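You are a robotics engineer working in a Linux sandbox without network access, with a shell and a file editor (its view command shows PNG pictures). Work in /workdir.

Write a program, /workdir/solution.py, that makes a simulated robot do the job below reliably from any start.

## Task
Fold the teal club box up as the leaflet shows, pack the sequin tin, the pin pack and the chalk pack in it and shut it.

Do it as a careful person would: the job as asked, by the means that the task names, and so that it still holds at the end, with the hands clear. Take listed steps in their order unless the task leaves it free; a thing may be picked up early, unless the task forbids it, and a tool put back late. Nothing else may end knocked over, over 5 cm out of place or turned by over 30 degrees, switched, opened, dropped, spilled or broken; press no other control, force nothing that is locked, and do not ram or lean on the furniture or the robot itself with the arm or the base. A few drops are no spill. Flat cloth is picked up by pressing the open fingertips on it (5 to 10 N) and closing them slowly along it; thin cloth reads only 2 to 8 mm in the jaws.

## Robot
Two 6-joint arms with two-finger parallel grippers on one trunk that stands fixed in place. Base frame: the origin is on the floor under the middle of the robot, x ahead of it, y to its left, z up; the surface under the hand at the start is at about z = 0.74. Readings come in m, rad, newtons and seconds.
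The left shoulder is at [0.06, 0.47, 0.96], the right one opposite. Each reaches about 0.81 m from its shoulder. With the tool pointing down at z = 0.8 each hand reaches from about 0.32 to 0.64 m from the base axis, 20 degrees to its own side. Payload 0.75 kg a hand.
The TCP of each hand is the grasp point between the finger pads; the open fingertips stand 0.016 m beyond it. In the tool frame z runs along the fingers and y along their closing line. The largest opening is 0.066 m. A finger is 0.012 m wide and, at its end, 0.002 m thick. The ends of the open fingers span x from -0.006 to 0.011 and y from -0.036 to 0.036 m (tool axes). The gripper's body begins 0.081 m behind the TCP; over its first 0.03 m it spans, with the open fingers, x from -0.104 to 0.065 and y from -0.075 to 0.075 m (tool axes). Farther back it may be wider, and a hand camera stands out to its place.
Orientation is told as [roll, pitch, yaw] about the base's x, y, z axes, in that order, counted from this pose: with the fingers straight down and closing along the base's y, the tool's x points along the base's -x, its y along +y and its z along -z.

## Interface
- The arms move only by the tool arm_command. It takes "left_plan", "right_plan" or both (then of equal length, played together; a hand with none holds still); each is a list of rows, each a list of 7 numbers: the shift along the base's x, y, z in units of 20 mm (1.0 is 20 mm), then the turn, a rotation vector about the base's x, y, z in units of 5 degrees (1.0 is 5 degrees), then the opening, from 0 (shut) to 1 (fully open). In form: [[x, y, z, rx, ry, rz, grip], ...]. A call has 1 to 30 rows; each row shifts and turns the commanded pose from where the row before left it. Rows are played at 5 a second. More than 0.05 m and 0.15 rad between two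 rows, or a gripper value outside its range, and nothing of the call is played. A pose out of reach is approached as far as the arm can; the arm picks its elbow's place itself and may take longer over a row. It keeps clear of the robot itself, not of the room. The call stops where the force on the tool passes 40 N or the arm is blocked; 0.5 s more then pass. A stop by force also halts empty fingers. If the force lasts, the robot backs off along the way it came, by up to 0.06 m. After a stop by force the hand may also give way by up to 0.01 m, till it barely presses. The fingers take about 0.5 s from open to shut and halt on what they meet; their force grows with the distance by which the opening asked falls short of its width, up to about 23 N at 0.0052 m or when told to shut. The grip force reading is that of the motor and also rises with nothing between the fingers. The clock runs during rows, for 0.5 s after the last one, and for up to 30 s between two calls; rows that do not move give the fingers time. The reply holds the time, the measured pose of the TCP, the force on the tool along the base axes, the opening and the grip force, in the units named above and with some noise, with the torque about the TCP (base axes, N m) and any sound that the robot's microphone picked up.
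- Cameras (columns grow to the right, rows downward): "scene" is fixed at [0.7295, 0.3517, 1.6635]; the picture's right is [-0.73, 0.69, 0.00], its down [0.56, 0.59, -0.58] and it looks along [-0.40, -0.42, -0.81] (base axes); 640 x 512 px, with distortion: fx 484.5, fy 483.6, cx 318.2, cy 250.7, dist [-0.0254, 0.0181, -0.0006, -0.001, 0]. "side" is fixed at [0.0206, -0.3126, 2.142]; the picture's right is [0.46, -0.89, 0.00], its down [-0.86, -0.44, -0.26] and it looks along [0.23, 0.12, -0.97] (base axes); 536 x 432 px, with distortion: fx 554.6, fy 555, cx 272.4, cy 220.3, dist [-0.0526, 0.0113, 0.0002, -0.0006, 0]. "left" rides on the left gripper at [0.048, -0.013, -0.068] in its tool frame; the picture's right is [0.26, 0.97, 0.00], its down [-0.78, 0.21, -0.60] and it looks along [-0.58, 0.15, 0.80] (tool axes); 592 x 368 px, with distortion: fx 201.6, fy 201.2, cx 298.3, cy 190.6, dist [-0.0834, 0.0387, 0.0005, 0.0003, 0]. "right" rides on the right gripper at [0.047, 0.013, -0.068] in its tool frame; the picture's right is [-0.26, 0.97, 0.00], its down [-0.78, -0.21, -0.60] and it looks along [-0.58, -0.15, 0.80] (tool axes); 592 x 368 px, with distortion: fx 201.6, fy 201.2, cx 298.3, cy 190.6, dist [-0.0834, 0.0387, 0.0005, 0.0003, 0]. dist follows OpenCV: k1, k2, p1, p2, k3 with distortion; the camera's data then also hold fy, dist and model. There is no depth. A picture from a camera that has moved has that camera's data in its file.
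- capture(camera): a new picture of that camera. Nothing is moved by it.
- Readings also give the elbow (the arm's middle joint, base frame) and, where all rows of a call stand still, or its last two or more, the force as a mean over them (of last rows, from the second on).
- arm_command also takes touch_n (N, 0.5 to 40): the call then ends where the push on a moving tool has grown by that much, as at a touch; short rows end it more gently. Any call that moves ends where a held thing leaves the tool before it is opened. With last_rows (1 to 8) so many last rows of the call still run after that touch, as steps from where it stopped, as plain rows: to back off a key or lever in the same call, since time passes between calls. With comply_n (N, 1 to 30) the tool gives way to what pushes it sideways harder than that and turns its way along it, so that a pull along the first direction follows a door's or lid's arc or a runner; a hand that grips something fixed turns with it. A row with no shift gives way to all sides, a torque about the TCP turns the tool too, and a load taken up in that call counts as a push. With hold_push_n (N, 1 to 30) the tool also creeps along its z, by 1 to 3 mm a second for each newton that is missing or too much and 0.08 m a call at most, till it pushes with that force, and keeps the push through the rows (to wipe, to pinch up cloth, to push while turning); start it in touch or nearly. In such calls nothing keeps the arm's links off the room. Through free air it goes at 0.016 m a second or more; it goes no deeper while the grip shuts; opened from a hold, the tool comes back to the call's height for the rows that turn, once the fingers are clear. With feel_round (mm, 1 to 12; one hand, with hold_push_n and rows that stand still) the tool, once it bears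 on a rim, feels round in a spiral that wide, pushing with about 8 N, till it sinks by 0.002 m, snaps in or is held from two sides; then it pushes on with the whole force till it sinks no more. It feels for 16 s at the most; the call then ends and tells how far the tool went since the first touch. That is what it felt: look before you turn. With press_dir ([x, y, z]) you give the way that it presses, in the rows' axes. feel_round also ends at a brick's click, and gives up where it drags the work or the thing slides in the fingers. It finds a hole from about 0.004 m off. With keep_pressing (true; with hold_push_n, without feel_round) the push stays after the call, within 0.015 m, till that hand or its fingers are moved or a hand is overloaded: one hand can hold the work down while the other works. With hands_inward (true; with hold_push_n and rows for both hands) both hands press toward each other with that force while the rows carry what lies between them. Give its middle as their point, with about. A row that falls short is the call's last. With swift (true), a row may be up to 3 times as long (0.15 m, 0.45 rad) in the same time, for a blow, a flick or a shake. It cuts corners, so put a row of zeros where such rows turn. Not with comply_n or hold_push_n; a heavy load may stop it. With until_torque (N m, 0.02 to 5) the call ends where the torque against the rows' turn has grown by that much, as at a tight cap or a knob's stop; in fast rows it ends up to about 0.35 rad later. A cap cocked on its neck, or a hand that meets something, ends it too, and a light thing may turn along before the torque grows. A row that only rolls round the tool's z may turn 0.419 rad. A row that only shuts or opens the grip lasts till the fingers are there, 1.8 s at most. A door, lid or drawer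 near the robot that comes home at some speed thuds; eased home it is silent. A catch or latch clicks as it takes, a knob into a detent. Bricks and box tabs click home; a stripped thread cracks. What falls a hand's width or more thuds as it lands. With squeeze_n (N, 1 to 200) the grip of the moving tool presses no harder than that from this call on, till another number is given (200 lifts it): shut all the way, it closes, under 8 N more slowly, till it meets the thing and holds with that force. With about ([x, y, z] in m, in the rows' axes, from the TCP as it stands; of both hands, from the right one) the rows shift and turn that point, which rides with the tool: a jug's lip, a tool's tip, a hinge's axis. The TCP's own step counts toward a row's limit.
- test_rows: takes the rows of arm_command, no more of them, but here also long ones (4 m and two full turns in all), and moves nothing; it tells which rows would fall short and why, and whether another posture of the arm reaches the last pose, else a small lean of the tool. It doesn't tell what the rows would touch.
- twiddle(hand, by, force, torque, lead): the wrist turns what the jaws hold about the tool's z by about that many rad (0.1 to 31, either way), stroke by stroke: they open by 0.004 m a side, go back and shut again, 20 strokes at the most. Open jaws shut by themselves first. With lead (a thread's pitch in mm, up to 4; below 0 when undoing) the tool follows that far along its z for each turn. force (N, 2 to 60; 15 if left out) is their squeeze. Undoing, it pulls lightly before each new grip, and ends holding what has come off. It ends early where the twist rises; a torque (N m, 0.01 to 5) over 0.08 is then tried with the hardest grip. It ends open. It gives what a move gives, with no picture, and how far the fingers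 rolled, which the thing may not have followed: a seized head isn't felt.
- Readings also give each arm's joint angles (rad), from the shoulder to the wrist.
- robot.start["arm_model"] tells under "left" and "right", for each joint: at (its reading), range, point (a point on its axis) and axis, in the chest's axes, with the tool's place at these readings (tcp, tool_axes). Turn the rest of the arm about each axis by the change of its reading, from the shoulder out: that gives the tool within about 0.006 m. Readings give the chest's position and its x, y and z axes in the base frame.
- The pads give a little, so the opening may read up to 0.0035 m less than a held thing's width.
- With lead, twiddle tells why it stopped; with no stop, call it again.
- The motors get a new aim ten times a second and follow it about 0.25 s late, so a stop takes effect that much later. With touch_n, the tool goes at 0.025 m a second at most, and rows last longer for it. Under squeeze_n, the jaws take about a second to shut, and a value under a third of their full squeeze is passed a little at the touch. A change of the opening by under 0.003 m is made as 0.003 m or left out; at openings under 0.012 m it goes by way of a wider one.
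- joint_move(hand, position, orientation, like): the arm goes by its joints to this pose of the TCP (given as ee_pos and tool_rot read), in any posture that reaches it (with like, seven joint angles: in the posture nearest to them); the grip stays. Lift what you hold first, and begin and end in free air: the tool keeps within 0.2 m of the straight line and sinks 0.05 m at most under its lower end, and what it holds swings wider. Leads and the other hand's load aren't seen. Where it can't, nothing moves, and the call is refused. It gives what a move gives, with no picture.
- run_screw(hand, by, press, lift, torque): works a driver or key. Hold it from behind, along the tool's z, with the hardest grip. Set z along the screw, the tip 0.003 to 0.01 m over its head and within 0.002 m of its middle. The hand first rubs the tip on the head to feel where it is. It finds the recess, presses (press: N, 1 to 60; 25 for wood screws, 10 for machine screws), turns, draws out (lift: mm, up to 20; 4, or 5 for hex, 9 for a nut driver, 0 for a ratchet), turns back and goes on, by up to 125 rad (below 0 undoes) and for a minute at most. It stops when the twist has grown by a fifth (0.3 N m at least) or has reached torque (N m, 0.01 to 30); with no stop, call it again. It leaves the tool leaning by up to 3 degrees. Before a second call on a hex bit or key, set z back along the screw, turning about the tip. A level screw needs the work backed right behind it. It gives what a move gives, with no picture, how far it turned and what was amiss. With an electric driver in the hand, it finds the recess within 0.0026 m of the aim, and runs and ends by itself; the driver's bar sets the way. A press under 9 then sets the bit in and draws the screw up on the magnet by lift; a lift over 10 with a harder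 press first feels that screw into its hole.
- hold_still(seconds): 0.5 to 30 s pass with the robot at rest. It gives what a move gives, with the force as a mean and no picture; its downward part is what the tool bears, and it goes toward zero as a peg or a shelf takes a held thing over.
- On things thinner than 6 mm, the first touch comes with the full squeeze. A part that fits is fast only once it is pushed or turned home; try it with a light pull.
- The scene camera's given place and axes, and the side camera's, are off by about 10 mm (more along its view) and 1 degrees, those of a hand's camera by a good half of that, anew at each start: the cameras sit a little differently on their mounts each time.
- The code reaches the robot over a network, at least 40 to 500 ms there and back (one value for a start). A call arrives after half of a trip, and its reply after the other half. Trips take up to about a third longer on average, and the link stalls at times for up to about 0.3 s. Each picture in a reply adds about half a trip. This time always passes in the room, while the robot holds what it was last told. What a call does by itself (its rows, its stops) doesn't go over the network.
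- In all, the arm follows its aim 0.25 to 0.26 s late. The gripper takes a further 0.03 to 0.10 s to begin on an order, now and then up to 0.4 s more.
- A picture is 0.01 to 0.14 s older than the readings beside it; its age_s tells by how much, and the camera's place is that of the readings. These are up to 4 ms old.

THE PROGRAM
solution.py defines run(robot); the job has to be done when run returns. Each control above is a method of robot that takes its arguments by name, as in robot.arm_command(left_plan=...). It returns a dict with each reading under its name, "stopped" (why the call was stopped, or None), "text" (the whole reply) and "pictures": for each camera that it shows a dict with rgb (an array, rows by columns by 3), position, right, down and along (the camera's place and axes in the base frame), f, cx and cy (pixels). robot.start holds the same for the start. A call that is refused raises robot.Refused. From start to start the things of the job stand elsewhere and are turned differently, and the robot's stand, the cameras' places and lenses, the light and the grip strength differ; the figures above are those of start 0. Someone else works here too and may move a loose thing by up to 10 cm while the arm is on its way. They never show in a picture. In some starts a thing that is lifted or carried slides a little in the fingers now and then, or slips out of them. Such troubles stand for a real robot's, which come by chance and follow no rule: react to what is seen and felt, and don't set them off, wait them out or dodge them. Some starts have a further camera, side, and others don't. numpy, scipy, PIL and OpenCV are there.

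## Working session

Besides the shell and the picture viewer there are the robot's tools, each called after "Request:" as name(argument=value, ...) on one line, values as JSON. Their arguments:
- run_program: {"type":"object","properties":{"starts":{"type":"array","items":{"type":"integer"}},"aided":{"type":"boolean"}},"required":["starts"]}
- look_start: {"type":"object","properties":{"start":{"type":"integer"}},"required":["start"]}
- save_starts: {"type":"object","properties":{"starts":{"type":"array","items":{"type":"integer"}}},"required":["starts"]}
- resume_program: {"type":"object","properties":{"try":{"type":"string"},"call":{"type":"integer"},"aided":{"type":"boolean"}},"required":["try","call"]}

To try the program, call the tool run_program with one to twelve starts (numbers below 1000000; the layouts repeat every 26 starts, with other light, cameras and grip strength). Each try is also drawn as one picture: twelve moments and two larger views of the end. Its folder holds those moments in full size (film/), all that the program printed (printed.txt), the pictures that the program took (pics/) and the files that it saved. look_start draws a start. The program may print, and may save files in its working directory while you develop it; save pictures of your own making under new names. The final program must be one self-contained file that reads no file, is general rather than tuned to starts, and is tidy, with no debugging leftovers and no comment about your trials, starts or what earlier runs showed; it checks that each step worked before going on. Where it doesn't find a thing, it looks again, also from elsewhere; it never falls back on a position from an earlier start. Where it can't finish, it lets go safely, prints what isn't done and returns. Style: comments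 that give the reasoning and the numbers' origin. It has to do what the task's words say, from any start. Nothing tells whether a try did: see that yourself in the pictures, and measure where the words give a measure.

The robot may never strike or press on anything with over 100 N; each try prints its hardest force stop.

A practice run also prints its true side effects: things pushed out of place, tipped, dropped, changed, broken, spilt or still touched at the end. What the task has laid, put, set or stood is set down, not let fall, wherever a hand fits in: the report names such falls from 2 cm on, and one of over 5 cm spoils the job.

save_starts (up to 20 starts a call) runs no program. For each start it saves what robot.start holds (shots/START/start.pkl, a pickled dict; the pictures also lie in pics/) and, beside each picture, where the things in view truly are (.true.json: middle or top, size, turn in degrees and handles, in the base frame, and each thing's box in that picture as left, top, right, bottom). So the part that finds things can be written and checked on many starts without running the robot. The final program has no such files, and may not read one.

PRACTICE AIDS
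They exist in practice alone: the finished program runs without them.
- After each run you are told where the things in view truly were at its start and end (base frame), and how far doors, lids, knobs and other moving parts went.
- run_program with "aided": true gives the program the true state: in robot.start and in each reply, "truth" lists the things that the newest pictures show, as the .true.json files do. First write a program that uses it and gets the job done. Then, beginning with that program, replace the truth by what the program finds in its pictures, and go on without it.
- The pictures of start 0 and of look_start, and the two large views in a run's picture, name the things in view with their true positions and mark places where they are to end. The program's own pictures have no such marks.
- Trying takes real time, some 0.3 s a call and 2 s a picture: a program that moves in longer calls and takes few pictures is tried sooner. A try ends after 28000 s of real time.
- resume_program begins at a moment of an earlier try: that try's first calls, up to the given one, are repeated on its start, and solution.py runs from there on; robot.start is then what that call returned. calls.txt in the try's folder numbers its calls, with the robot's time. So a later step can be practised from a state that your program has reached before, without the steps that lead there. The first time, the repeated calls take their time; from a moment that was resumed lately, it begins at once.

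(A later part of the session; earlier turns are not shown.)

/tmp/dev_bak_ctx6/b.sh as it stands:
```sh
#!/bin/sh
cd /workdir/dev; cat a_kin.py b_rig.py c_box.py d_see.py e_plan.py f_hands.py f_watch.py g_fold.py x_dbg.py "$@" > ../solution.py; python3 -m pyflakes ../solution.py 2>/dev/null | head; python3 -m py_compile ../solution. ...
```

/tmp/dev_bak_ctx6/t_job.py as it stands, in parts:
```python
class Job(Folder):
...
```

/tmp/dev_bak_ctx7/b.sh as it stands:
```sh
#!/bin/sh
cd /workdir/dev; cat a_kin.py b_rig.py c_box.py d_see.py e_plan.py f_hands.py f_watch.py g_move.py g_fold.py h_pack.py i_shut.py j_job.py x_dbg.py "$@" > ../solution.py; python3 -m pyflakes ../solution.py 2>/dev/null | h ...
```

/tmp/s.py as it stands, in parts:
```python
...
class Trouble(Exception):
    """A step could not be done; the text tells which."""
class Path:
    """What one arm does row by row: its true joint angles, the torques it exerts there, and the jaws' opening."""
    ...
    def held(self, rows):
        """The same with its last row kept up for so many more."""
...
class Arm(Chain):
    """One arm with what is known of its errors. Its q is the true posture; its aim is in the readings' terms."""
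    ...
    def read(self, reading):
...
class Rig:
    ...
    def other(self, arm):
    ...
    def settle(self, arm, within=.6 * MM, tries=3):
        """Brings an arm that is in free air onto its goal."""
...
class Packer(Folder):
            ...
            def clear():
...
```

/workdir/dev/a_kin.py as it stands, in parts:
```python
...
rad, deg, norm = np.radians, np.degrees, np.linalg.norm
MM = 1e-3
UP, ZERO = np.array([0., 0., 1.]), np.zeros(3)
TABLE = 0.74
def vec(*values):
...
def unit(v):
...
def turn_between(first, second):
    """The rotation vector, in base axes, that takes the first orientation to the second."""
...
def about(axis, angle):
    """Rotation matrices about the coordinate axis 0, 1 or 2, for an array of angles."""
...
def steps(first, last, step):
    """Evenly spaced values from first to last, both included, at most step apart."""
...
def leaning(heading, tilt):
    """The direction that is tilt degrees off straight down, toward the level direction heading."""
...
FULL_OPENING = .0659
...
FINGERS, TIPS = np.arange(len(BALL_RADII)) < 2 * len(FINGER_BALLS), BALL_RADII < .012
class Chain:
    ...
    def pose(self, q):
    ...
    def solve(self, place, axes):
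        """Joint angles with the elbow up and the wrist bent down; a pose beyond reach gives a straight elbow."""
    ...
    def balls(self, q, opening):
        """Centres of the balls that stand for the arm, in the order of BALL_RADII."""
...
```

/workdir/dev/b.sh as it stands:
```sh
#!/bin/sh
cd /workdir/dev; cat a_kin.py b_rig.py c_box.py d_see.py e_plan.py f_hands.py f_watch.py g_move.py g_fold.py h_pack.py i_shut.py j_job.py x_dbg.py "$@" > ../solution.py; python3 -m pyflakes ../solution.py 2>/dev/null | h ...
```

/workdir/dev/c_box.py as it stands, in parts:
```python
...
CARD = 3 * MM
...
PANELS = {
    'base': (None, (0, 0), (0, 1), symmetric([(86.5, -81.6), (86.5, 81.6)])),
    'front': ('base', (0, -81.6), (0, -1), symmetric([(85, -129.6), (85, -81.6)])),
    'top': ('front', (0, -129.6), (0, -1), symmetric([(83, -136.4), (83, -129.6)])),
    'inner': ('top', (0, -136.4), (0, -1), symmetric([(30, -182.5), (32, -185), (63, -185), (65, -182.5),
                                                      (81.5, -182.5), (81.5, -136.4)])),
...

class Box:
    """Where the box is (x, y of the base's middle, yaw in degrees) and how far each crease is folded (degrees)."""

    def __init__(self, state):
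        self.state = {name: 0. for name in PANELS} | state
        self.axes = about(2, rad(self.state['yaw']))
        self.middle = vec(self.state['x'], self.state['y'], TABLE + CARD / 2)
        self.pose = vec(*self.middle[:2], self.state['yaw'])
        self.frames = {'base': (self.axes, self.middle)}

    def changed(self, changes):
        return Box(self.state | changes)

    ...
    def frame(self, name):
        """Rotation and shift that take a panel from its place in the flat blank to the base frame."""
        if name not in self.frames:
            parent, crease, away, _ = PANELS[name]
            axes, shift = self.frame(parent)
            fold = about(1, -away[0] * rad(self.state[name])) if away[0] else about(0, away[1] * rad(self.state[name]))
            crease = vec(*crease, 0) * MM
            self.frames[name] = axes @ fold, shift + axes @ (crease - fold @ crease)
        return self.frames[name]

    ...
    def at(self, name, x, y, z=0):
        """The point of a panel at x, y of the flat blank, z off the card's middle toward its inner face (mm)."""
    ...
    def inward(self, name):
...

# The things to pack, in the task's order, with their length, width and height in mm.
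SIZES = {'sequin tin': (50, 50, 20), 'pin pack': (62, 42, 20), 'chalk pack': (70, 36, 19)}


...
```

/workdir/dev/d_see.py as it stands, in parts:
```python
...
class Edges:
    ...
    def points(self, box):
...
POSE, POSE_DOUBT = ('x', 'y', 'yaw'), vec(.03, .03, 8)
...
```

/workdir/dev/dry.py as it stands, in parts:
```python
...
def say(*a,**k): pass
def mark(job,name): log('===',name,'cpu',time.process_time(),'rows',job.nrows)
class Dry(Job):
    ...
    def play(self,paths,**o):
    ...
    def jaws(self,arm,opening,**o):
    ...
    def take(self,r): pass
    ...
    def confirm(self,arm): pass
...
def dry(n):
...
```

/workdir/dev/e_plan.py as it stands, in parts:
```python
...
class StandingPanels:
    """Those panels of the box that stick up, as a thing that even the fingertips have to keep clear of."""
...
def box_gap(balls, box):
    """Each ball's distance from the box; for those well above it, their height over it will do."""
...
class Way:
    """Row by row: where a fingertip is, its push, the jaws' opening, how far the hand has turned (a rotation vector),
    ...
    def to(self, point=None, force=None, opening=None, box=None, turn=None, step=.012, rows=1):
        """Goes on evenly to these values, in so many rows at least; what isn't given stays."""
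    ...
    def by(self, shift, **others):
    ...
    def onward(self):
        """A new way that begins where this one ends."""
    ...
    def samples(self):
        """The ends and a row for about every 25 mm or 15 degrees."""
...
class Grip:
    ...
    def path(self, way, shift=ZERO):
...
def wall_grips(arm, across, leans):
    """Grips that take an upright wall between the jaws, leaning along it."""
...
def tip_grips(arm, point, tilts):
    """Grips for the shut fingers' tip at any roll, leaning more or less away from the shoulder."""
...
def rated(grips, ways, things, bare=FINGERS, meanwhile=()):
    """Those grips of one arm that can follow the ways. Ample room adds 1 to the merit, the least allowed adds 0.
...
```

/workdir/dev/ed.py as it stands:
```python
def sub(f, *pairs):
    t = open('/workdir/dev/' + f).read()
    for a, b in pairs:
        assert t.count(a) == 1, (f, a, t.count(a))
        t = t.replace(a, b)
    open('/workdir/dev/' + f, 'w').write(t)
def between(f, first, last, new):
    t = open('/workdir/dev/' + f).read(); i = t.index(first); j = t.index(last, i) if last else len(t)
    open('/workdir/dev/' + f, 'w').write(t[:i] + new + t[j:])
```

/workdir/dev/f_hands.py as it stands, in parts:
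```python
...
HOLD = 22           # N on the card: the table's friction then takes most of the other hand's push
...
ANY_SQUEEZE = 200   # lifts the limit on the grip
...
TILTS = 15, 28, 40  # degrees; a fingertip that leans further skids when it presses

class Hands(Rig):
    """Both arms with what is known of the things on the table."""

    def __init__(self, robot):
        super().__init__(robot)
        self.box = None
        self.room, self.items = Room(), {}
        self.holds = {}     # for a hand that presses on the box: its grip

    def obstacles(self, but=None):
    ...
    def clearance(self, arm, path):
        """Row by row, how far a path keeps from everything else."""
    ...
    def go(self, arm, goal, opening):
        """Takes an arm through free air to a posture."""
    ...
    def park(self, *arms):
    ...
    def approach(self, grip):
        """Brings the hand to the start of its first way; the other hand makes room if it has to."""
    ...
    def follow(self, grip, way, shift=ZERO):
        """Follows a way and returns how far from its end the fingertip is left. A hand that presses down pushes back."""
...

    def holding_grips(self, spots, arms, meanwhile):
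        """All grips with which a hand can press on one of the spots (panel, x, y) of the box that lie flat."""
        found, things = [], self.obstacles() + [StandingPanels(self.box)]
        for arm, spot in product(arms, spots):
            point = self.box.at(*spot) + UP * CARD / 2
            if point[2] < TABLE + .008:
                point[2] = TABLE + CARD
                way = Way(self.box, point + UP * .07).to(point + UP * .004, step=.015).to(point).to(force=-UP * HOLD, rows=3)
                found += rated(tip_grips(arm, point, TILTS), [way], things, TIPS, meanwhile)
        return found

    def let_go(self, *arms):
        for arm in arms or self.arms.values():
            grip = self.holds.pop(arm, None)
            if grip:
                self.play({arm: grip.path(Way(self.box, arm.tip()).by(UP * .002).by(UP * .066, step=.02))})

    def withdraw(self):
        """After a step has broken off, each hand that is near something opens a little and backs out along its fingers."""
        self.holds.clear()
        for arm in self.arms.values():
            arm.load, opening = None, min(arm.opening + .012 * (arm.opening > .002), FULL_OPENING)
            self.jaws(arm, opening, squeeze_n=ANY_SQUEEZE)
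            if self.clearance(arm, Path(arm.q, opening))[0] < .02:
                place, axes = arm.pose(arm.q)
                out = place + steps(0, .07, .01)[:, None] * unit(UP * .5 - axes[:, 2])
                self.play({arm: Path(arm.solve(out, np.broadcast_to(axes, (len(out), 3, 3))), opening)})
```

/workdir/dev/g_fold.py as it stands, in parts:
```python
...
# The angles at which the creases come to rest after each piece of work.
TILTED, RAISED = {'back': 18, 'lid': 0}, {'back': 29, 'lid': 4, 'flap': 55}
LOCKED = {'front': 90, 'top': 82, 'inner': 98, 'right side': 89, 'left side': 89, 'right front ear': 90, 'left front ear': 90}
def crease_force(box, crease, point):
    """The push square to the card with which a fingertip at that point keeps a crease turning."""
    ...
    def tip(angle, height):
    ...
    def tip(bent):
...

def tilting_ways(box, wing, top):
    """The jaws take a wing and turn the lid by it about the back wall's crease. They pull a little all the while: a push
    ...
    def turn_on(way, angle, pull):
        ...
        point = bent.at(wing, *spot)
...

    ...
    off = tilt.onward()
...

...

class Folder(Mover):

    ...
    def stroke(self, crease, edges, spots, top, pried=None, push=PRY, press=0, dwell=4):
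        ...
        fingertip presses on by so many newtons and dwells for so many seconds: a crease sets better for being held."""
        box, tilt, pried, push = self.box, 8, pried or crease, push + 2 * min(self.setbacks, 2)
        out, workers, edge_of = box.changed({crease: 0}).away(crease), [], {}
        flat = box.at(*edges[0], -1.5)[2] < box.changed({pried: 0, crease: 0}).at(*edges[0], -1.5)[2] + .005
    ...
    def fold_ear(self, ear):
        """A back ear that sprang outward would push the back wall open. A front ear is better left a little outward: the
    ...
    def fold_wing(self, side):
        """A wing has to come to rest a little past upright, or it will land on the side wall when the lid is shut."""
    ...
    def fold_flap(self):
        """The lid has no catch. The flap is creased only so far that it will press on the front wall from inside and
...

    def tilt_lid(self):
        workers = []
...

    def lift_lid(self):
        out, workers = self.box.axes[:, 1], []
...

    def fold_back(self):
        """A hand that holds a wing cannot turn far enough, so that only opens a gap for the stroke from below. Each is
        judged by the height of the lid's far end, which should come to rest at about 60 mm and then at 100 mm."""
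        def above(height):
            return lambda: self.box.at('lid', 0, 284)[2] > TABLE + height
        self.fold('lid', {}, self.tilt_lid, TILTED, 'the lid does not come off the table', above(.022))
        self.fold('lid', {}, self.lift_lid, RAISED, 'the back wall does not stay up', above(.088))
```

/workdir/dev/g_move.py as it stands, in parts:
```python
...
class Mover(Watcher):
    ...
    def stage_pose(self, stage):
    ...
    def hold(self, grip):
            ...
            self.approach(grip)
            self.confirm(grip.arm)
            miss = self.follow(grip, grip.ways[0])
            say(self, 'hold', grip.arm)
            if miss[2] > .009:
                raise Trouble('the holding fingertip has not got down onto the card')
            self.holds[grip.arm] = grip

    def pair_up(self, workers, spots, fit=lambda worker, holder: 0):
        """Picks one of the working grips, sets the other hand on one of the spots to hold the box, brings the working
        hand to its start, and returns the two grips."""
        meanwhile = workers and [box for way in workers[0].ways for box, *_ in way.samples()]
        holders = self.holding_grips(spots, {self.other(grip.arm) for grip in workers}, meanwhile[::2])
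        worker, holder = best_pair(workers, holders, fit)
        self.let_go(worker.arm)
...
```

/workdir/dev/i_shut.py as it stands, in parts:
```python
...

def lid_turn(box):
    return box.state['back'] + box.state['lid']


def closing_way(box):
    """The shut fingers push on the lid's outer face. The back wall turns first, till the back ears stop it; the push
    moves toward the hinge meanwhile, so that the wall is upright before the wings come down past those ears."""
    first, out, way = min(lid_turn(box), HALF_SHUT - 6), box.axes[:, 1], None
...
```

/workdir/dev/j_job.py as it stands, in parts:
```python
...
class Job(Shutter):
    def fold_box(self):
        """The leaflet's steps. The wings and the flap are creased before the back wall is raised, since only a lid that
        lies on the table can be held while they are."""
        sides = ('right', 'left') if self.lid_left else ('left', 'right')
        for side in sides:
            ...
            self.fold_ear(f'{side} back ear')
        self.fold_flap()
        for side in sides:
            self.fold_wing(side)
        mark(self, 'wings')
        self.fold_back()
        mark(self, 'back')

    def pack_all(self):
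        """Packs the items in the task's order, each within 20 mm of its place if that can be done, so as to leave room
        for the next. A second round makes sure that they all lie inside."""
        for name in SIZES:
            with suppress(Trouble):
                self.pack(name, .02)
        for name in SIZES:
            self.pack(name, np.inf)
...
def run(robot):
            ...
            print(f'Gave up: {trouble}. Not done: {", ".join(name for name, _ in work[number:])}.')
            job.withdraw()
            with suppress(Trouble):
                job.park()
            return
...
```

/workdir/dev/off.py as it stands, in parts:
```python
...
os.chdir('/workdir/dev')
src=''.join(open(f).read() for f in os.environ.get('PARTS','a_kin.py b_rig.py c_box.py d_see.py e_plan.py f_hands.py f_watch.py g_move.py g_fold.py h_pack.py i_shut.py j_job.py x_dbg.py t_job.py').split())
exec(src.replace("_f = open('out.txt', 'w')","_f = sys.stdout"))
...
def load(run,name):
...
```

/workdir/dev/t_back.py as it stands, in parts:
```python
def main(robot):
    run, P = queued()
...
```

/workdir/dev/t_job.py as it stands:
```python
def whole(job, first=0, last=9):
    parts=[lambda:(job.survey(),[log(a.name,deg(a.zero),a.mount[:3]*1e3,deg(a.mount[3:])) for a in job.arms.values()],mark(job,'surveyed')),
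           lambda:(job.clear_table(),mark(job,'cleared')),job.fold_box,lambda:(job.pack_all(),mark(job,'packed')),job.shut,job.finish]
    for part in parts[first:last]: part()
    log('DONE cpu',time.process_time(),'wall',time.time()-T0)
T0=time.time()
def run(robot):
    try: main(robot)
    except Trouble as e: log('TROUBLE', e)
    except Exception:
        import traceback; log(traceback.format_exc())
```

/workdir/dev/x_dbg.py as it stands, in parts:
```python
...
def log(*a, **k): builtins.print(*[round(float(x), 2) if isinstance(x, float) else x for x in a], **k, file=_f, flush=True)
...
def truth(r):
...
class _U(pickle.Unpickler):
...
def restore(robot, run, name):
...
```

```bash
cd /workdir/dev; grep -h -A0 "^sweep\|^take" ../runs/083_start104[134]/out.txt | cut -c1-150 | head -14; grep -h "^back\|^box.* back" ../runs/083_start104[346]/out.txt ../runs/083_start105[23]/out.txt| cut -c1-150 | head -40; cat > /tmp/e1.py <<'E'
import sys; sys.path.insert(0,'/workdir/dev')
from ed import *
between('c_box.py','class Box:','    def changed','''def folded(axes, shift, name, angle):
    """A frame (rotation and shift) turned by that angle about a panel's crease."""
    _, crease, away, _ = PANELS[name]
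    fold = about(1, -away[0] * rad(angle)) if away[0] else about(0, away[1] * rad(angle))
    crease = vec(*crease, 0) * MM
    return axes @ fold, shift + axes @ (crease - fold @ crease)


class Box:
    """Where the box is (x, y of the base's middle, yaw in degrees), how far each crease is folded (degrees), and how far
    it is rocked back: from 0, with its base on the table, to 1, with its lid on the table."""

    def __init__(self, state):
        self.state = {name: 0. for name in [*PANELS, 'rocked']} | state
        self.axes = about(2, rad(self.state['yaw']))
        self.middle = vec(self.state['x'], self.state['y'], TABLE + CARD / 2)
        self.pose, self.rocked = vec(*self.middle[:2], self.state['yaw']), self.state['rocked']
        self.frames = {'base': (self.axes, self.middle)}
        for name in ('lid', 'back') if self.rocked else ():
            self.frames['base'] = folded(*self.frames['base'], name, -self.state[name] * self.rocked)

''')
between('c_box.py','            parent, crease, away, _ = PANELS[name]\n            axes, shift = self.frame(parent)','        return self.frames[name]','''            self.frames[name] = folded(*self.frame(PANELS[name][0]), name, self.state[name])
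''')
between('f_hands.py','    def holding_grips','XXXX' if 0 else None,'''    def holding_grips(self, spots, arms, meanwhile):
        """All grips with which a hand can press one of the spots (panel, x, y) of the box to the table."""
        found = []
        for arm, spot in product(arms, spots):
            way = holding_way(self.box, spot)
            if way:
                things = self.obstacles() + [StandingPanels(way.boxes[-1])]
                found += rated(tip_grips(arm, way.points[-1], TILTS), [way], things, TIPS, meanwhile)
        return found

    def let_go(self, *arms):
        """Takes a holding hand back the way it came. A lid that it has held down comes up with it, so the other hand makes
        room first."""
        for arm in arms or self.arms.values():
            grip = self.holds.pop(arm, None)
            if grip:
                down, up = grip.ways[0], Way(self.box, arm.tip()).by(UP * .002)
                if self.box.rocked:
                    self.park(self.other(arm))
                for point in down.points[-5::-1]:
                    up.to(point + (up.points[0] - down.points[-1]) * vec(1, 1, 0), step=.02)
                self.play({arm: grip.path(up)})
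                self.box = self.box.changed({'rocked': 0})

    def withdraw(self):
        """After a step has broken off, each working hand that is near something opens a little and backs out along its
        fingers. Then the box is let go."""
        for arm in self.arms.values():
            if not self.holds.get(arm):
                arm.load, opening = None, min(arm.opening + .012 * (arm.opening > .002), FULL_OPENING)
                self.jaws(arm, opening, squeeze_n=ANY_SQUEEZE)
                if self.clearance(arm, Path(arm.q, opening))[0] < .02:
                    place, axes = arm.pose(arm.q)
                    out = place + steps(0, .07, .01)[:, None] * unit(UP * .5 - axes[:, 2])
                    self.play({arm: Path(arm.solve(out, np.broadcast_to(axes, (len(out), 3, 3))), opening)})
        self.let_go()
        self.box = self.box and self.box.changed({'rocked': 0})
''')
sub('f_hands.py',('''

class Hands(Rig):''','''

def holding_way(box, spot):
    """A fingertip's way down onto a spot that lies flat, or onto the raised lid. The light box then rocks back till its lid
    lies on the table; the fingertip follows that arc, so as not to shove it."""
    first = box.at(*spot, 1.5)
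    if spot[0] == 'lid':
        way = Way(box, first + box.inward('lid') * .04).to(first + box.inward('lid') * .004)
        for share in steps(0, .96, 3 / max(lid_turn(box), 3)):
            box = box.changed({'rocked': share})
            way.to(box.at(*spot, 1.5), box=box)
        box = box.changed({'rocked': 1})
    elif first[2] < TABLE + .008:
        way = Way(box, vec(*first[:2], TABLE + CARD + .07)).by(-UP * .066, step=.015)
    else:
        return None
    return way.to(vec(*box.at(*spot)[:2], TABLE + CARD), box=box).to(force=-UP * HOLD, rows=3)


class Hands(Rig):'''))
sub('i_shut.py',('''def lid_turn(box):
    return box.state['back'] + box.state['lid']


''',''))
sub('c_box.py',('''

# The things to pack''','''

def lid_turn(box):
    return box.state['back'] + box.state['lid']


# The things to pack'''))
sub('g_move.py',('''            self.confirm(grip.arm)
            miss = self.follow(grip, grip.ways[0])
            say(self, 'hold', grip.arm)
            if miss[2] > .009:
                raise Trouble('the holding fingertip has not got down onto the card')
            self.holds[grip.arm] = grip
''','''            held, other = grip.ways[0].boxes[-1], self.other(grip.arm)
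            if held.rocked and box_gap(other.balls(other.q, other.opening), held).min() < .03:
                self.park(other)
            self.confirm(grip.arm)
            miss = self.follow(grip, grip.ways[0])
            say(self, 'hold', grip.arm)
            self.holds[grip.arm], self.box = grip, held
            if miss[2] > .009:
                raise Trouble('the holding fingertip has not got down onto the card')
'''))
between('g_fold.py','def tilting_ways','class Folder','''def tilting_ways(box, wall, y, top):
    """The jaws take a side wall and tilt the tray up about the back wall's crease, while that wall is held flat. They come
    back to where the crease will rest, and once the wall has been let go they set the tray down."""
    def turn_on(way, bent, push):
        point = bent.at(wall, *spot)
        way.to(point, -crease_force(bent, 'back', point) * push, box=bent, turn=turn_between(box.axes, bent.frame('base')[0]))

    spot = PANELS[wall][2][0] * 112, y
    down = Way(box, box.at(wall, *spot) + UP * .07, .03).to(box.at(wall, *spot))
    tilt = down.onward().to(opening=0., rows=4)
    for angle in steps(box.state['back'], top, 3)[1:]:
        turn_on(tilt, box.changed({'back': angle, 'lid': 0, 'rocked': 1}), 1)
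    ease = tilt.onward()
    for angle in steps(top, top * .45, 5)[1:]:
        turn_on(ease, tilt.boxes[-1].changed({'back': angle}), 0)
    lower = ease.onward()
    for share in steps(1, 0, .15)[1:]:
        turn_on(lower, ease.boxes[-1].changed({'rocked': share}), 0)
    return [down, tilt, ease, lower.to(rows=2).to(opening=.03, rows=4).by(UP * .07, step=.02)]


def far_end(box):
    """The panel and the y on the blank at which the lid ends: the flap's rim till that has been folded."""
    return ('flap', 322) if box.state['flap'] < 25 else ('lid', 284)


def raising_way(box, x):
    """The pad goes under the lid's raised far end and carries it up; the hand tilts over with it. The pad keeps its depth,
    since the rim would jam if it had to slide up it. The lid's own crease gives by some 15 degrees meanwhile."""
    (panel, y), out, way = far_end(box), box.axes[:, 1], None
    under = min(box.at(panel, x, y)[2] - TABLE - .002, .026)
    for angle in steps(box.state['back'], 92, 3):
        bent = box.changed({'back': angle, 'lid': max(box.state['lid'], min((angle - box.state['back']) * .7, 10 + angle * .1))})
        tilt, rim = np.interp(angle, [10, 80], [35, 50]), bent.at(panel, x, y, -1.5)
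        steep = lid_turn(bent) > 90 - tilt
        point = rim + (-bent.away(panel) if steep else leaning(-out, tilt)) * under
        if not way:
            way = Way(box, point + out * .05 + UP * .05, FULL_OPENING).to(point + out * .03).to(point, step=.005)
        way.to(point, crease_force(bent, 'back', point if steep else rim), box=bent, turn=-box.axes[:, 0] * rad(tilt - 35))
    return way


''')
sub('g_fold.py',("""        box, tilt, pried, push = self.box, 8, pried or crease, push + 2 * min(self.setbacks, 2)
""","""        box = holding_way(self.box, spots[0]).boxes[-1]
        tilt, pried, push = 8, pried or crease, push + 2 * min(self.setbacks, 2)
"""),
("TILTED, RAISED = {'back': 18, 'lid': 0}, {'back': 29, 'lid': 4, 'flap': 55}","TILTED, RAISED = {'back': 14, 'lid': 0}, {'back': 29, 'lid': 4}"))
between('g_fold.py','    def tilt_lid','    def lift_lid','''    def tilt_tray(self):
        workers = []
        for wall, y, top in product(('right side', 'left side'), (-50, -20, 10), (48, 42)):
            grips = wall_grips(self.front_hand, self.box.axes[:, 0], range(-45, 46, 5))
            for grip in grips:
                grip.bias = (top - 48) * .08
            workers += rated(grips, tilting_ways(self.box, wall, y, top), self.obstacles())
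        worker, holder = self.pair_up(workers, [('back', x, 112) for x in (-15, 0, 15)], meanwhile=[
            self.box.changed({'back': 48, 'lid': 0, 'rocked': 1})])
        down, tilt, ease, lower = worker.ways
        self.approach(worker)
        self.follow(worker, down)
        self.settle(worker.arm, 1.5 * MM)
        self.follow(worker, tilt)
        self.take(self.robot.hold_still(seconds=6))
        say(self, 'tilt', worker, ['back', 'lid', 'left side', 'right side'])
        self.follow(worker, ease)
        self.let_go(holder.arm)
        self.box = ease.boxes[-1]
        self.park(holder.arm)
        self.follow(worker, lower)
        self.box = lower.boxes[-1].changed(TILTED)

''')
between('g_fold.py','    def fold_back',None,'''    def fold_back(self):
        """A push on the flat lid's edge would buckle it, so the tray is tilted first to open a gap for a stroke from below.
        Each is judged by the height of the lid's front crease, which should come to rest at about 50 mm and then at 100 mm."""
        def above(height):
            return lambda: self.box.at('lid', 0, 284)[2] > TABLE + height
        self.fold('lid', {}, self.tilt_tray, TILTED, 'the lid does not come off the table', above(.022))
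        self.fold('lid', {}, self.lift_lid, RAISED, 'the back wall does not stay up', above(.088))
''')
sub('g_move.py',("def pair_up(self, workers, spots, fit=lambda worker, holder: 0):","def pair_up(self, workers, spots, fit=lambda worker, holder: 0, meanwhile=None):"),
("""        meanwhile = workers and [box for way in workers[0].ways for box, *_ in way.samples()]
        holders = self.holding_grips(spots, {self.other(grip.arm) for grip in workers}, meanwhile[::2])
""","""        meanwhile = meanwhile or workers and [box for way in workers[0].ways for box, *_ in way.samples()][::2]
        holders = self.holding_grips(spots, {self.other(grip.arm) for grip in workers}, meanwhile)
"""))
sub('j_job.py',('''        """The leaflet's steps. The wings and the flap are creased before the back wall is raised, since only a lid that
        lies on the table can be held while they are."""
''','''        """The leaflet's steps in their order: sides, ears, front wall, back wall, and the lid's flap and wings."""
'''),('''        self.fold_flap()
        for side in sides:
            self.fold_wing(side)
        mark(self, 'wings')
        self.fold_back()
        mark(self, 'back')
''','''        self.fold_back()
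        mark(self, 'back')
        self.fold_flap()
        for side in sides:
            self.fold_wing(side)
        mark(self, 'wings')
'''),('''            job.withdraw()
            with suppress(Trouble):
''','''            with suppress(Trouble):
                job.withdraw()
'''))
E
python3 /tmp/e1.py; cat > o_order.py <<'E'
exec(open('/workdir/dev/dry.py').read().split("if __name__")[0])
for n in (1,0):
  for dx,dy,dyaw in eval(sys.argv[1]):
    job=dry(n); p=job.stage_pose('lid')+[dx,dy,dyaw]
    job.box=Box(dict(zip(POSE,p))|LOCKED|{'right back ear':92,'left back ear':92}); job.items={}; job.stage='lid'; job.bring=lambda *a:None
    log('START',n,dx,dy,dyaw); t=time.process_time()
    try: job.fold_back(); job.fold_flap(); job.fold_wing('right'); job.fold_wing('left')
    except Trouble as e: log('TROUBLE',e)
    log('cpu',time.process_time()-t)
E
export OMP_NUM_THREADS=1 OPENBLAS_NUM_THREADS=1; timeout 500 python3 o_order.py '[(0,0,0)]' 2>&1 | cut -c1-150
```

```text
sweep 1423s l tip -4.2 199.1 129.2 | miss -1.4 -0.1 2.1 | F -1 0 -2 | 28.9 6.3 53.5
sweep 1426s l tip -4.3 113.4 148.7 | miss -1.8 1.1 -1.0 | F -1 2 0 | 28.9 10.0 53.7
sweep 1429s l tip -3.3 47.6 110.2 | miss -1.4 -0.5 -0.5 | F -1 3 2 | 90.6 30.1 53.8
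sweep 1432s l tip -4.1 22.6 75.5 | miss -2.2 0.0 -3.6 | F -2 2 3 | 90.5 66.4 53.8
--
take 1452s r tip -2.5 -91.1 84.0 | miss -0.1 0.2 -0.7 | F 1 0 -0 | 
--
sweep 1687s l tip -9.9 197.9 128.4 | miss -2.6 -2.8 1.5 | F -0 1 -1 | 29.1 6.3 54.5
sweep 1690s l tip -10.4 110.8 148.1 | miss -3.3 -0.4 -0.3 | F -2 1 0 | 29.1 10.2 54.5
sweep 1693s l tip -8.7 45.8 108.5 | miss -1.5 -1.7 -0.7 | F -1 2 2 | 90.6 32.2 54.5
sweep 1696s l tip -11.0 23.1 75.5 | miss -4.1 -1.1 -3.6 | F -1 1 3 | 90.5 65.6 54.5
--
take 1724s r tip -6.6 -85.4 85.5 | miss -0.4 2.7 1.0 | F 2 1 -0 | 
--
box c475 1175s q76 424 -133 5.6 (-4 4 0.4) back 0/17 lid 22/-1 flap 55/65
box c490 1217s q80 425 -134 5.1 (-3 3 -0.2) back 0/21 lid 27/-1 flap 54/65
box c505 1257s q78 424 -134 5.3 (-4 3 0.5) back 0/22 lid 29/-1 flap 55/65 lfe 79/90 lw 84/90
box c520 1300s q76 424 -133 5.0 (-3 3 0.0) back 0/23 lid 29/-1 flap 51/65 lfe 76/90 lw 82/90
box c536 1345s q74 424 -134 4.9 (-4 2 0.2) back 0/23 lid 28/-1 flap 52/65 rw 87/93 lfe 77/90 lw 82/90
box c551 1388s q76 425 -132 4.6 (-2 3 0.1) back 0/22 lid 29/-1 flap 52/65 rw 96 lfe 76/90 lw 81/90
box c567 1434s q86 424 -133 4.3 (-5 2 0.5) back 20 lid 0 flap 56/65 lfe 78/90 lw 91
back 1463s l tip 6.1 41.8 168.9 | miss -0.9 0.3 -2.3 | F -2 4 0 | 90.6 19.1
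box c583 1486s q89 424 -133 4.0 (-5 2 0.3) back 26 lid 6 flap 53 lfe 77/90
box c699 1712s q88 402 -6 1.9 (-7 4 0.2) back 93 lid 64 flap 57 rs 96/90
box c716 1761s q95 404 -3 1.8 (-6 4 0.2) back 89 lid 96 flap 86
box c726 1790s q89 402 -4 2.0 (-7 3 0.4) back 87 lid 96 flap 86
box c434 1280s q80 420 135 174.3 (1 1 0.2) back 18 lid 0
back 1310s r tip -13.8 36.3 169.2 | miss -1.3 -0.6 -2.0 | F 2 4 0 | 90.6 20.2
box c450 1336s q86 419 135 174.3 (-1 2 0.3) back 32/28 lid 0/4 flap 55
box c562 1588s q91 400 4 177.9 (-1 -2 -0.1) back 93 lid 62/65 flap 56 rw 85/90
box c578 1638s q99 400 1 177.8 (-1 -2 0.1) back 89 lid 91/95 flap 86
box c587 1668s q99 400 1 177.8 (-1 -1 0.1) back 89 lid 93 flap 86
box c424 1234s q87 418 -135 5.2 (-2 -1 -0.2) back 17 lid 0
back 1264s l tip -14.2 38.4 169.5 | miss -0.5 0.6 -1.7 | F -1 3 1 | 90.6 19.6
box c440 1288s q89 416 -135 5.1 (-4 -2 -0.5) back 30 lid 0/4 flap 53
box c547 1542s q91 398 -5 1.4 (-4 2 -0.4) back 93 lid 64 flap 56
box c565 1598s q86 395 -4 0.8 (-6 -0 -0.4) back 88 lid 96 flap 86 ls 96/90
box c575 1633s q85 395 -5 0.8 (-6 -1 -0.5) back 87 lid 96 flap 86
box c418 1326s q78 421 -133 6.1 (-2 3 0.9) back 15/19 lid 6/-1 flap 63/70
back 1361s l tip -15.1 41.2 166.9 | miss -0.6 -0.2 -4.3 | F -1 3 0 | 90.6 20.1
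box c434 1386s q91 419 -134 5.4 (-3 3 0.3) back 29 lid 6 flap 55
box c547 1654s q90 400 -5 3.1 (-5 4 0.5) back 93 lid 63 flap 57
box c565 1714s q90 400 -4 3.0 (-5 3 0.4) back 87 lid 94 flap 86
box c574 1744s q90 400 -5 3.0 (-4 3 0.4) back 87 lid 94 flap 86
box c481 1405s q83 420 -135 6.1 (2 2 0.8) back 0/18 lid 22/-1
box c496 1449s q81 421 -135 5.6 (2 2 0.5) back 0/23 lid 29/-1 flap 60/68
box c511 1495s q80 421 -136 5.4 (2 1 0.6) back 0/24 lid 31/-1 flap 48/68 lfe 79/90
box c526 1539s q84 423 -136 5.1 (2 0 0.4) back 0/24 lid 33/-1 flap 40/68 lfe 81/90
box c542 1584s q78 424 -136 4.9 (3 -1 0.5) back 0/24 lid 35/-1 flap 33/68 rfe 82/90 rbe 91/98
box c558 1634s q80 425 -134 4.8 (3 -1 0.6) back 0/24 lid 35/-1 flap 32/68 rfe 82/90 rbe 92/98
box c574 1685s q80 427 -132 4.9 (2 -0 0.5) back 0/24 lid 36/-1 flap 30/68 rfe 82/90
START 1 0 0 0
pair 163 273 1.88 right 1.0 0.88 75.99
box [ 418. -135.    6.] {'back': 14, 'lid': 0}
pair 3 312 1.85 left 1.0 0.91 38.85
box [ 418. -135.    6.] {'back': 29, 'lid': 4}
pair 10 1070 0.35 left 1.0 -0.04 28.73
box [ 418. -135.    6.] {'flap': 64}
pair 5 861 0.41 left 0.78 0.8 17.87
box [ 418. -135.    6.] {'right wing': 92}
pair 10 946 -1.75 left 0.67 -0.2 17.18
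box [ 418. -135.    6.] {'left wing': 92}
cpu 9.77
START 0 0 0 0
pair 163 273 1.88 left 1.0 0.88 75.99
box [418. 135. 174.] {'back': 14, 'lid': 0}
pair 3 312 1.85 right 1.0 0.91 38.85
box [418. 135. 174.] {'back': 29, 'lid': 4}
pair 10 1070 0.35 right 1.0 -0.04 28.73
box [418. 135. 174.] {'flap': 64}
pair 10 969 -1.75 right 0.67 -0.2 17.18
box [418. 135. 174.] {'right wing': 92}
pair 5 582 -4.61 right 0.78 -0.03 31.37
box [418. 135. 174.] {'left wing': 92}
cpu 10.46
```

```bash
cd /workdir/dev; sed -i "s/job.fold_wing('right'); job.fold_wing('left')/[job.fold_wing(s) for s in (('right','left') if job.lid_left else ('left','right'))]/; s/for n in (1,0)/for n in (1,)/" o_order.py; export OMP_NUM_THREADS=1 OPENBLAS_NUM_THREADS=1; timeout 500 python3 o_order.py '[(.012,.012,4),(-.012,-.012,-4),(.012,-.015,-5),(-.016,.015,5),(-.016,0,0),(0,.02,0),(0,-.02,0),(0,0,8),(0,0,-8)]' 2>&1 | grep -v "^box\|^cpu" | cut -c1-150 | awk '/START/{printf "\n%s:", $0; next} {printf " | %s", $0}' | sed 's/pair //g; s/left //g; s/right //g'
```

```text
START 1 0.01 0.01 4: | 149 309 1.89 1.0 0.89 84.95 | 3 311 1.8 1.0 0.8 40.99 | 10 978 0.57 1.0 0.14 28.57 | 7 749 0.65 1.0 0.8 18.43 | 10 842 -3.44 0.36 -0.06 22.72
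START 1 -0.01 -0.01 -4: | 184 242 1.9 1.0 0.9 77.46 | 3 315 1.76 1.0 0.76 50.76 | 10 1193 0.1 1.0 -0.16 28.81 | 2 922 0.01 0.41 0.8 17.33 | 11 1058 -2.24 1.0 0.61 12.2
START 1 0.01 -0.01 -5: | 160 212 1.81 1.0 0.81 80.37 | 1 321 1.36 0.61 0.75 50.88 | 10 1052 0.19 1.0 -0.11 26.21 | 0 0 -inf | SETBACK the hands cannot both reach the box | Looking again, since the hands cannot both reach the box. | 10 920 -2.62 1.0 0.0 25.29
START 1 -0.02 0.01 5: | 176 328 1.88 1.0 0.88 91.25 | 3 312 1.84 1.0 0.84 40.15 | 10 1052 0.51 1.0 0.06 30.58 | 8 784 0.22 1.0 0.38 19.93 | 0 0 -inf | SETBACK the hands cannot both reach the box | Looking again, since the hands cannot both reach the box.
START 1 -0.02 0 0: | 180 311 1.9 1.0 0.9 80.88 | 3 311 1.88 1.0 0.88 39.93 | 10 1138 0.23 1.0 -0.18 28.3 | 6 876 0.64 1.0 0.8 18.13 | 11 1028 -3.42 0.0 -0.04 21.46
START 1 0 0.02 0: | 138 309 1.87 1.0 0.87 85.42 | 3 327 1.73 0.85 0.89 39.8 | 10 831 0.26 1.0 -0.12 28.79 | 6 629 0.54 0.99 0.69 18.56 | 8 368 -3.52 0.72 -0.01 13.02
START 1 0 -0.02 0: | 194 240 1.9 1.0 0.9 80.98 | 3 305 1.69 1.0 0.69 51.31 | 10 1251 0.43 1.0 0.02 28.23 | 3 1036 0.11 0.52 0.8 17.13 | 12 1120 -1.89 0.64 -0.05 12.35
START 1 0 0 8: | 191 318 1.9 1.0 0.9 76.53 | 3 288 1.7 0.95 0.75 50.09 | 10 1170 0.65 1.0 0.14 30.15 | 8 954 0.48 1.0 0.68 19.16 | 2 1042 -inf | SETBACK the hands cannot both reach the box | Looking again, since the hands cannot both reach the box.
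START 1 0 0 -8: | 143 234 1.9 1.0 0.9 79.41 | 3 322 1.78 1.0 0.78 42.86 | 10 888 -0.2 1.0 -0.0 22.1 | 0 0 -inf | SETBACK the hands cannot both reach the box | Looking again, since the hands cannot both reach the box. | 8 388 -2.45 1.0 0.23 15.56
```

```bash
cd /workdir/dev; cat > t_order.py <<'E'
import glob
def find(robot, name, runs='083'):
    for d in sorted(glob.glob('/workdir/runs/%s_*/%s.ckpt' % (runs, name))):
        u = _U(open(d, 'rb')); u.robot = None; n, T, job = u.load()
        if all(norm(job.arms[s].read_place - robot.start[s + '_ee_pos']) < .002 for s in job.arms) and np.abs(job.arms['left'].read_axes - Arm('left', Fix(robot.start, job)).read_axes).max() < .01:
            yield d.split('/')[-2]
def main(robot):
    best_ = min(((sum(norm(job.arms[s].read_place - robot.start[s + '_ee_pos']) for s in job.arms), d) for d in glob.glob('/workdir/runs/083_*/front.ckpt')
                for u in [_U(open(d, 'rb'))] for _ in [setattr(u, 'robot', None)] for job in [u.load()[2]]))
    log(best_)
    job = restore(robot, best_[1].split('/')[-2], 'front'); job.box = Box(job.box.state); job.seen = Box(job.seen.state); job.doubted = None; job.holds.clear()
    for arm in job.arms.values(): arm.aim, arm.aim_doubt, arm.goal, arm.trim = (arm.read_place, arm.read_axes), vec(1, 1), Path(arm.q, arm.opening), np.zeros(6)
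    sides = ('right', 'left') if job.lid_left else ('left', 'right')
    def follow(grip, way, shift=ZERO):
        m = Job.follow(job, grip, way, shift)
        if len(way.points) > 12 and (way.boxes[-1].rocked or way.boxes[-1].state['back'] > 60): truth(job.robot.capture(camera='scene')); say(job, '   .', grip, ['back', 'lid', 'flap'])
        return m
    job.follow = follow
    for side in sides: job.fold_ear(f'{side} back ear')
    job.fold_back(); del job.follow; mark(job, 'back'); job.follow = follow
    job.fold_flap()
    for side in sides: job.fold_wing(side)
    del job.follow; mark(job, 'wings'); log('DONE')
E
python3 - <<'E'
s=open('/workdir/dev/t_order.py').read(); s=s[:s.index('def find')]+s[s.index('def main'):]; open('/workdir/dev/t_order.py','w').write(s)
E
./b.sh t_job.py t_order.py; grep "^=== mark front" ../runs/083_*/out.txt
```

```text
../runs/083_start1041/out.txt:=== mark front call 340 892s
../runs/083_start1043/out.txt:=== mark front call 360 892s
../runs/083_start1044/out.txt:=== mark front call 327 979s
../runs/083_start1046/out.txt:=== mark front call 336 977s
../runs/083_start1052/out.txt:=== mark front call 331 1051s
../runs/083_start1053/out.txt:=== mark front call 394 1150s
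../runs/083_start1054/out.txt:=== mark front call 304 801s
../runs/083_start1055/out.txt:=== mark front call 311 861s
../runs/083_start1056/out.txt:=== mark front call 333 946s
../runs/083_start1057/out.txt:=== mark front call 380 1143s
../runs/083_start1058/out.txt:=== mark front call 345 987s
../runs/083_start1059/out.txt:=== mark front call 306 864s
```

Request:
resume_program(try="083_start1054", call=304, aided=true)

```text
start 1054: the program ran to its end; ended at 1101 s after 113 calls; force stops 0; side effects: none; picture: runs/085_start1054/film.png
truly, at the start (base frame, m): teal club box middle [0.382, -0.096, 0.741], turned 35.0 degrees; sequin tin middle [0.339, -0.393, 0.75], turned -114.0 degrees; teal club box inside top [0.381, -0.095, 0.743], turned 35.0 degrees; pin pack middle [0.393, -0.5, 0.75], turned -18.0 degrees; chalk pack middle [0.284, 0.257, 0.749], turned -58.0 degrees; teal club box back wall middle [0.321, -0.01, 0.741], turned to -0.0 degrees (shut 90.0, open 0.0); teal club box lid middle [0.262, 0.072, 0.741], turned to -0.0 degrees (shut 90.0, open 0.0); teal club box left back ear middle [0.231, -0.075, 0.741], turned to 0.0 degrees (shut 90.0, open 0.0); teal club box left lid wing middle [0.179, 0.016, 0.741], turned to 0.0 degrees (shut 90.0, open 0.0); teal club box right back ear middle [0.411, 0.054, 0.741], turned to 0.0 degrees (shut 90.0, open 0.0); teal club box right lid wing middle [0.342, 0.133, 0.741], turned to 0.0 degrees (shut 90.0, open 0.0); teal club box lid flap middle [0.207, 0.15, 0.741], turned to 0.0 degrees (shut 90.0, open 0.0); teal club box left side middle [0.292, -0.16, 0.741], turned to 0.0 degrees (shut 90.0, open 0.0); teal club box left front ear middle [0.354, -0.248, 0.741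], turned to -0.0 degrees (shut 90.0, open 0.0); teal club box right side middle [0.472, -0.032, 0.741], turned to -0.0 degrees (shut 90.0, open 0.0); teal club box inner wall middle [0.475, -0.227, 0.741], turned to -0.0 degrees (shut 90.0, open 0.0)
truly, at the end (base frame, m): teal club box middle [0.401, -0.118, 0.787], turned 7.0 degrees; sequin tin middle [0.339, -0.393, 0.75], turned -114.0 degrees; teal club box inside top [0.401, -0.116, 0.788], turned 7.0 degrees; pin pack middle [0.393, -0.5, 0.75], turned -18.0 degrees; chalk pack middle [0.447, 0.337, 0.749], turned -149.0 degrees; teal club box wall top middle [0.406, -0.156, 0.871], turned to 94.8 degrees (shut 90.0, open 0.0); teal club box front wall middle [0.407, -0.172, 0.854], turned to 89.4 degrees (shut 90.0, open 0.0); teal club box inner wall middle [0.407, -0.166, 0.849], turned to 84.3 degrees (shut 90.0, open 0.0); teal club box left front ear middle [0.35, -0.176, 0.852], turned to 89.6 degrees (shut 90.0, open 0.0); teal club box right front ear middle [0.464, -0.163, 0.851], turned to 89.6 degrees (shut 90.0, open 0.0); teal club box left side middle [0.314, -0.115, 0.807], turned to 89.9 degrees (shut 90.0, open 0.0); teal club box right side middle [0.485, -0.095, 0.807], turned to 90.6 degrees (shut 90.0, open 0.0); teal club box lid flap middle [0.369, 0.154, 0.771], turned to 68.3 degrees (shut 90.0, open 0.0); teal club box left back ear middle [0.333, -0.046, 0.763], turned to 87.3 degrees (shut 90.0, open 0.0); teal club box right lid wing middle [0.46, 0.084, 0.765], turned to 90.5 degrees (shut 90.0, open 0.0); teal club box right back ear middle [0.451, -0.035, 0.764], turned to 93.3 degrees (shut 90.0, open 0.0)
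truly, parts that move: teal club box back wall turns from 90 (shut) to 0 (open) degrees: -0 at the start, -1.2 to 90.5 on the way, 34.3 at the end; teal club box lid turns from 90 (shut) to 0 (open) degrees: -0 at the start, -1.7 to 10.4 on the way, 3.9 at the end; teal club box left back ear turns from 90 (shut) to 0 (open) degrees: 0 at the start, -41.8 to 157.3 on the way, 87.3 at the end; teal club box left lid wing turns from 90 (shut) to 0 (open) degrees: 0 at the start, 0 to 0.1 on the way, 0.1 at the end; teal club box right back ear turns from 90 (shut) to 0 (open) degrees: 0 at the start, -36 to 166 on the way, 93.3 at the end; teal club box right lid wing turns from 90 (shut) to 0 (open) degrees: 0 at the start, 0 to 155.6 on the way, 90.5 at the end; teal club box lid flap turns from 90 (shut) to 0 (open) degrees: 0 at the start, 0 to 118.4 on the way, 68.3 at the end; teal club box left side turns from 90 (shut) to 0 (open) degrees: 0 at the start, 0 to 149.9 on the way, 89.9 at the end
```

```bash
cd /workdir/dev; cut -c1-170 ../runs/085_start1054/out.txt | grep -v "^fit\|^confirm"
```

```text
(np.float64(0.0009797365488763369), '/workdir/runs/083_start1054/front.ckpt')
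move 820s r tip -86.5 24.1 29.2 | miss -1.3 0.9 4.3 | F 1 2 -1 |  | box 415.4 -121.2 7.5 1.0
box c317 833s q95 417 -131 6.5 (2 -9 -1.0) front 89 top 83 inner 98 rs 91 rfe 90 rbe 94 ls 90 lfe 90 lbe 87
item seq 47 [ 335. -403.   65.] [ -4. -10. 179.] 0
item cha 64 [458. 327.  31.] [ 11. -10. 180.] 0
pair 163 296 1.9 right 1.0 0.9 43.63
hold 841s l tip 2.5 102.9 2.2 | miss 0.1 0.4 -0.8 | F 1 -3 19 | 
   . 852s r tip 87.1 -22.9 105.1 | miss 1.8 -6.0 -11.1 | F -10 -6 5 | 37.7 0.1 0.1 | box 414.2 -104.0 8.0 38.0
tilt 859s r tip 87.0 -22.8 105.2 | miss 2.0 -5.7 -11.0 | F -8 -6 5 | 37.8 0.1 90.0 89.7
box c338 879s q93 405 -143 6.0 (2 -9 -1.0) top 83/95 inner 98/84 back 11 lid 0
pair 3 304 1.85 left 1.0 0.85 40.44
hold 890s r tip -25.6 -10.8 -0.0 | miss -1.5 -1.9 -3.1 | F 1 -1 17 |  | box 403.0 -133.8 7.0 0.0
   . 908s l tip 13.5 12.3 203.9 | miss 0.2 0.7 -1.1 | F -3 5 0 | 90.5 -1.7 0.8
back 912s l tip 13.6 11.5 203.7 | miss 0.4 -0.1 -1.4 | F -2 4 0 | 90.5 -1.7
box c355 925s q94 404 -142 5.7 (1 -9 -1.3) top 83/95 inner 98/84 back 41/36 lid 0/6
=== mark back call 355 925s
pair 10 1153 0.26 left 1.0 -0.07 30.33
   . 942s r tip -16.0 140.4 0.4 | miss 0.8 -1.6 -2.6 | F 1 1 19 | 35.0 4.1 0.7 | box 401.5 -119.2 7.0 39.0
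hold 942s r tip -16.0 140.4 0.4 | miss 0.8 -1.6 -2.6 | F 1 1 19 | 
   . 957s l tip -14.4 300.1 -0.4 | miss -1.1 1.0 -0.4 | F -1 17 0 | 35.0 4.0 -0.0
touch 957s l tip -14.4 300.1 -0.4 | miss -1.1 1.0 -0.4 | F -1 17 0 | 
   . 961s l tip -14.1 286.1 30.8 | miss -0.7 -5.7 5.5 | F -2 15 11 | 35.0 4.0 50.7
lift 961s l tip -14.1 286.1 30.8 | miss -0.7 -5.7 5.5 | F -2 15 11 | 
   . 970s l tip -16.2 248.3 26.8 | miss -1.8 -4.1 1.5 | F -1 5 -1 | 35.0 4.0 117.4
dwell 975s l tip -16.5 247.6 27.2 | miss -2.1 -4.7 1.9 | F -1 4 -1 | 118.4
box c381 1002s q94 404 -144 5.7 (1 -10 -1.2) top 84/95 inner 98/84 flap 69
pair 6 911 0.37 left 0.86 0.72 17.13
   . 1016s r tip -39.2 214.8 0.1 | miss 0.7 -2.4 -2.9 | F -2 -1 20 | 34.3 3.6 68.3
hold 1016s r tip -39.2 214.8 0.1 | miss 0.7 -2.4 -2.9 | F -2 -1 20 | 
   . 1025s l tip 126.6 224.4 -0.5 | miss 0.3 1.4 -0.5 | F 16 2 2 | 34.3 3.6 68.3
touch 1025s l tip 126.6 224.4 -0.5 | miss 0.3 1.4 -0.5 | F 16 2 2 | 
   . 1029s l tip 117.2 224.5 26.4 | miss -1.2 1.3 1.6 | F 13 3 7 | 34.3 3.6 68.3
lift 1029s l tip 117.2 224.5 26.4 | miss -1.2 1.3 1.6 | F 13 3 7 | 
   . 1040s l tip 60.5 222.3 15.3 | miss -5.7 -2.1 1.3 | F 2 -1 4 | 34.3 3.6 68.3
dwell 1045s l tip 60.3 222.4 14.5 | miss -5.9 -2.0 0.6 | F 2 -1 4 | 155.6
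box c405 1066s q51 400 -116 5.6 (-1 2 -1.1) top 11/95 inner 98/84 back 0/34 flap 96/68 rw 88 ls 83/90
box c411 1081s q44 406 -141 6.0 (5 -23 -0.7) front 84/89 top 14/95 inner 6/84 back 0/34 flap 71 rs 55/91 rbe 67/93 rw 84/90 ls 95/90 lbe 60/87
box c417 1100s q48 397 -139 4.2 (-4 -25 -2.5) front 91 top 8/95 inner 10/84 rs 60/91 rbe 70/93 rw 85/90 lbe 60/87
TROUBLE the box is not to be recognised
```

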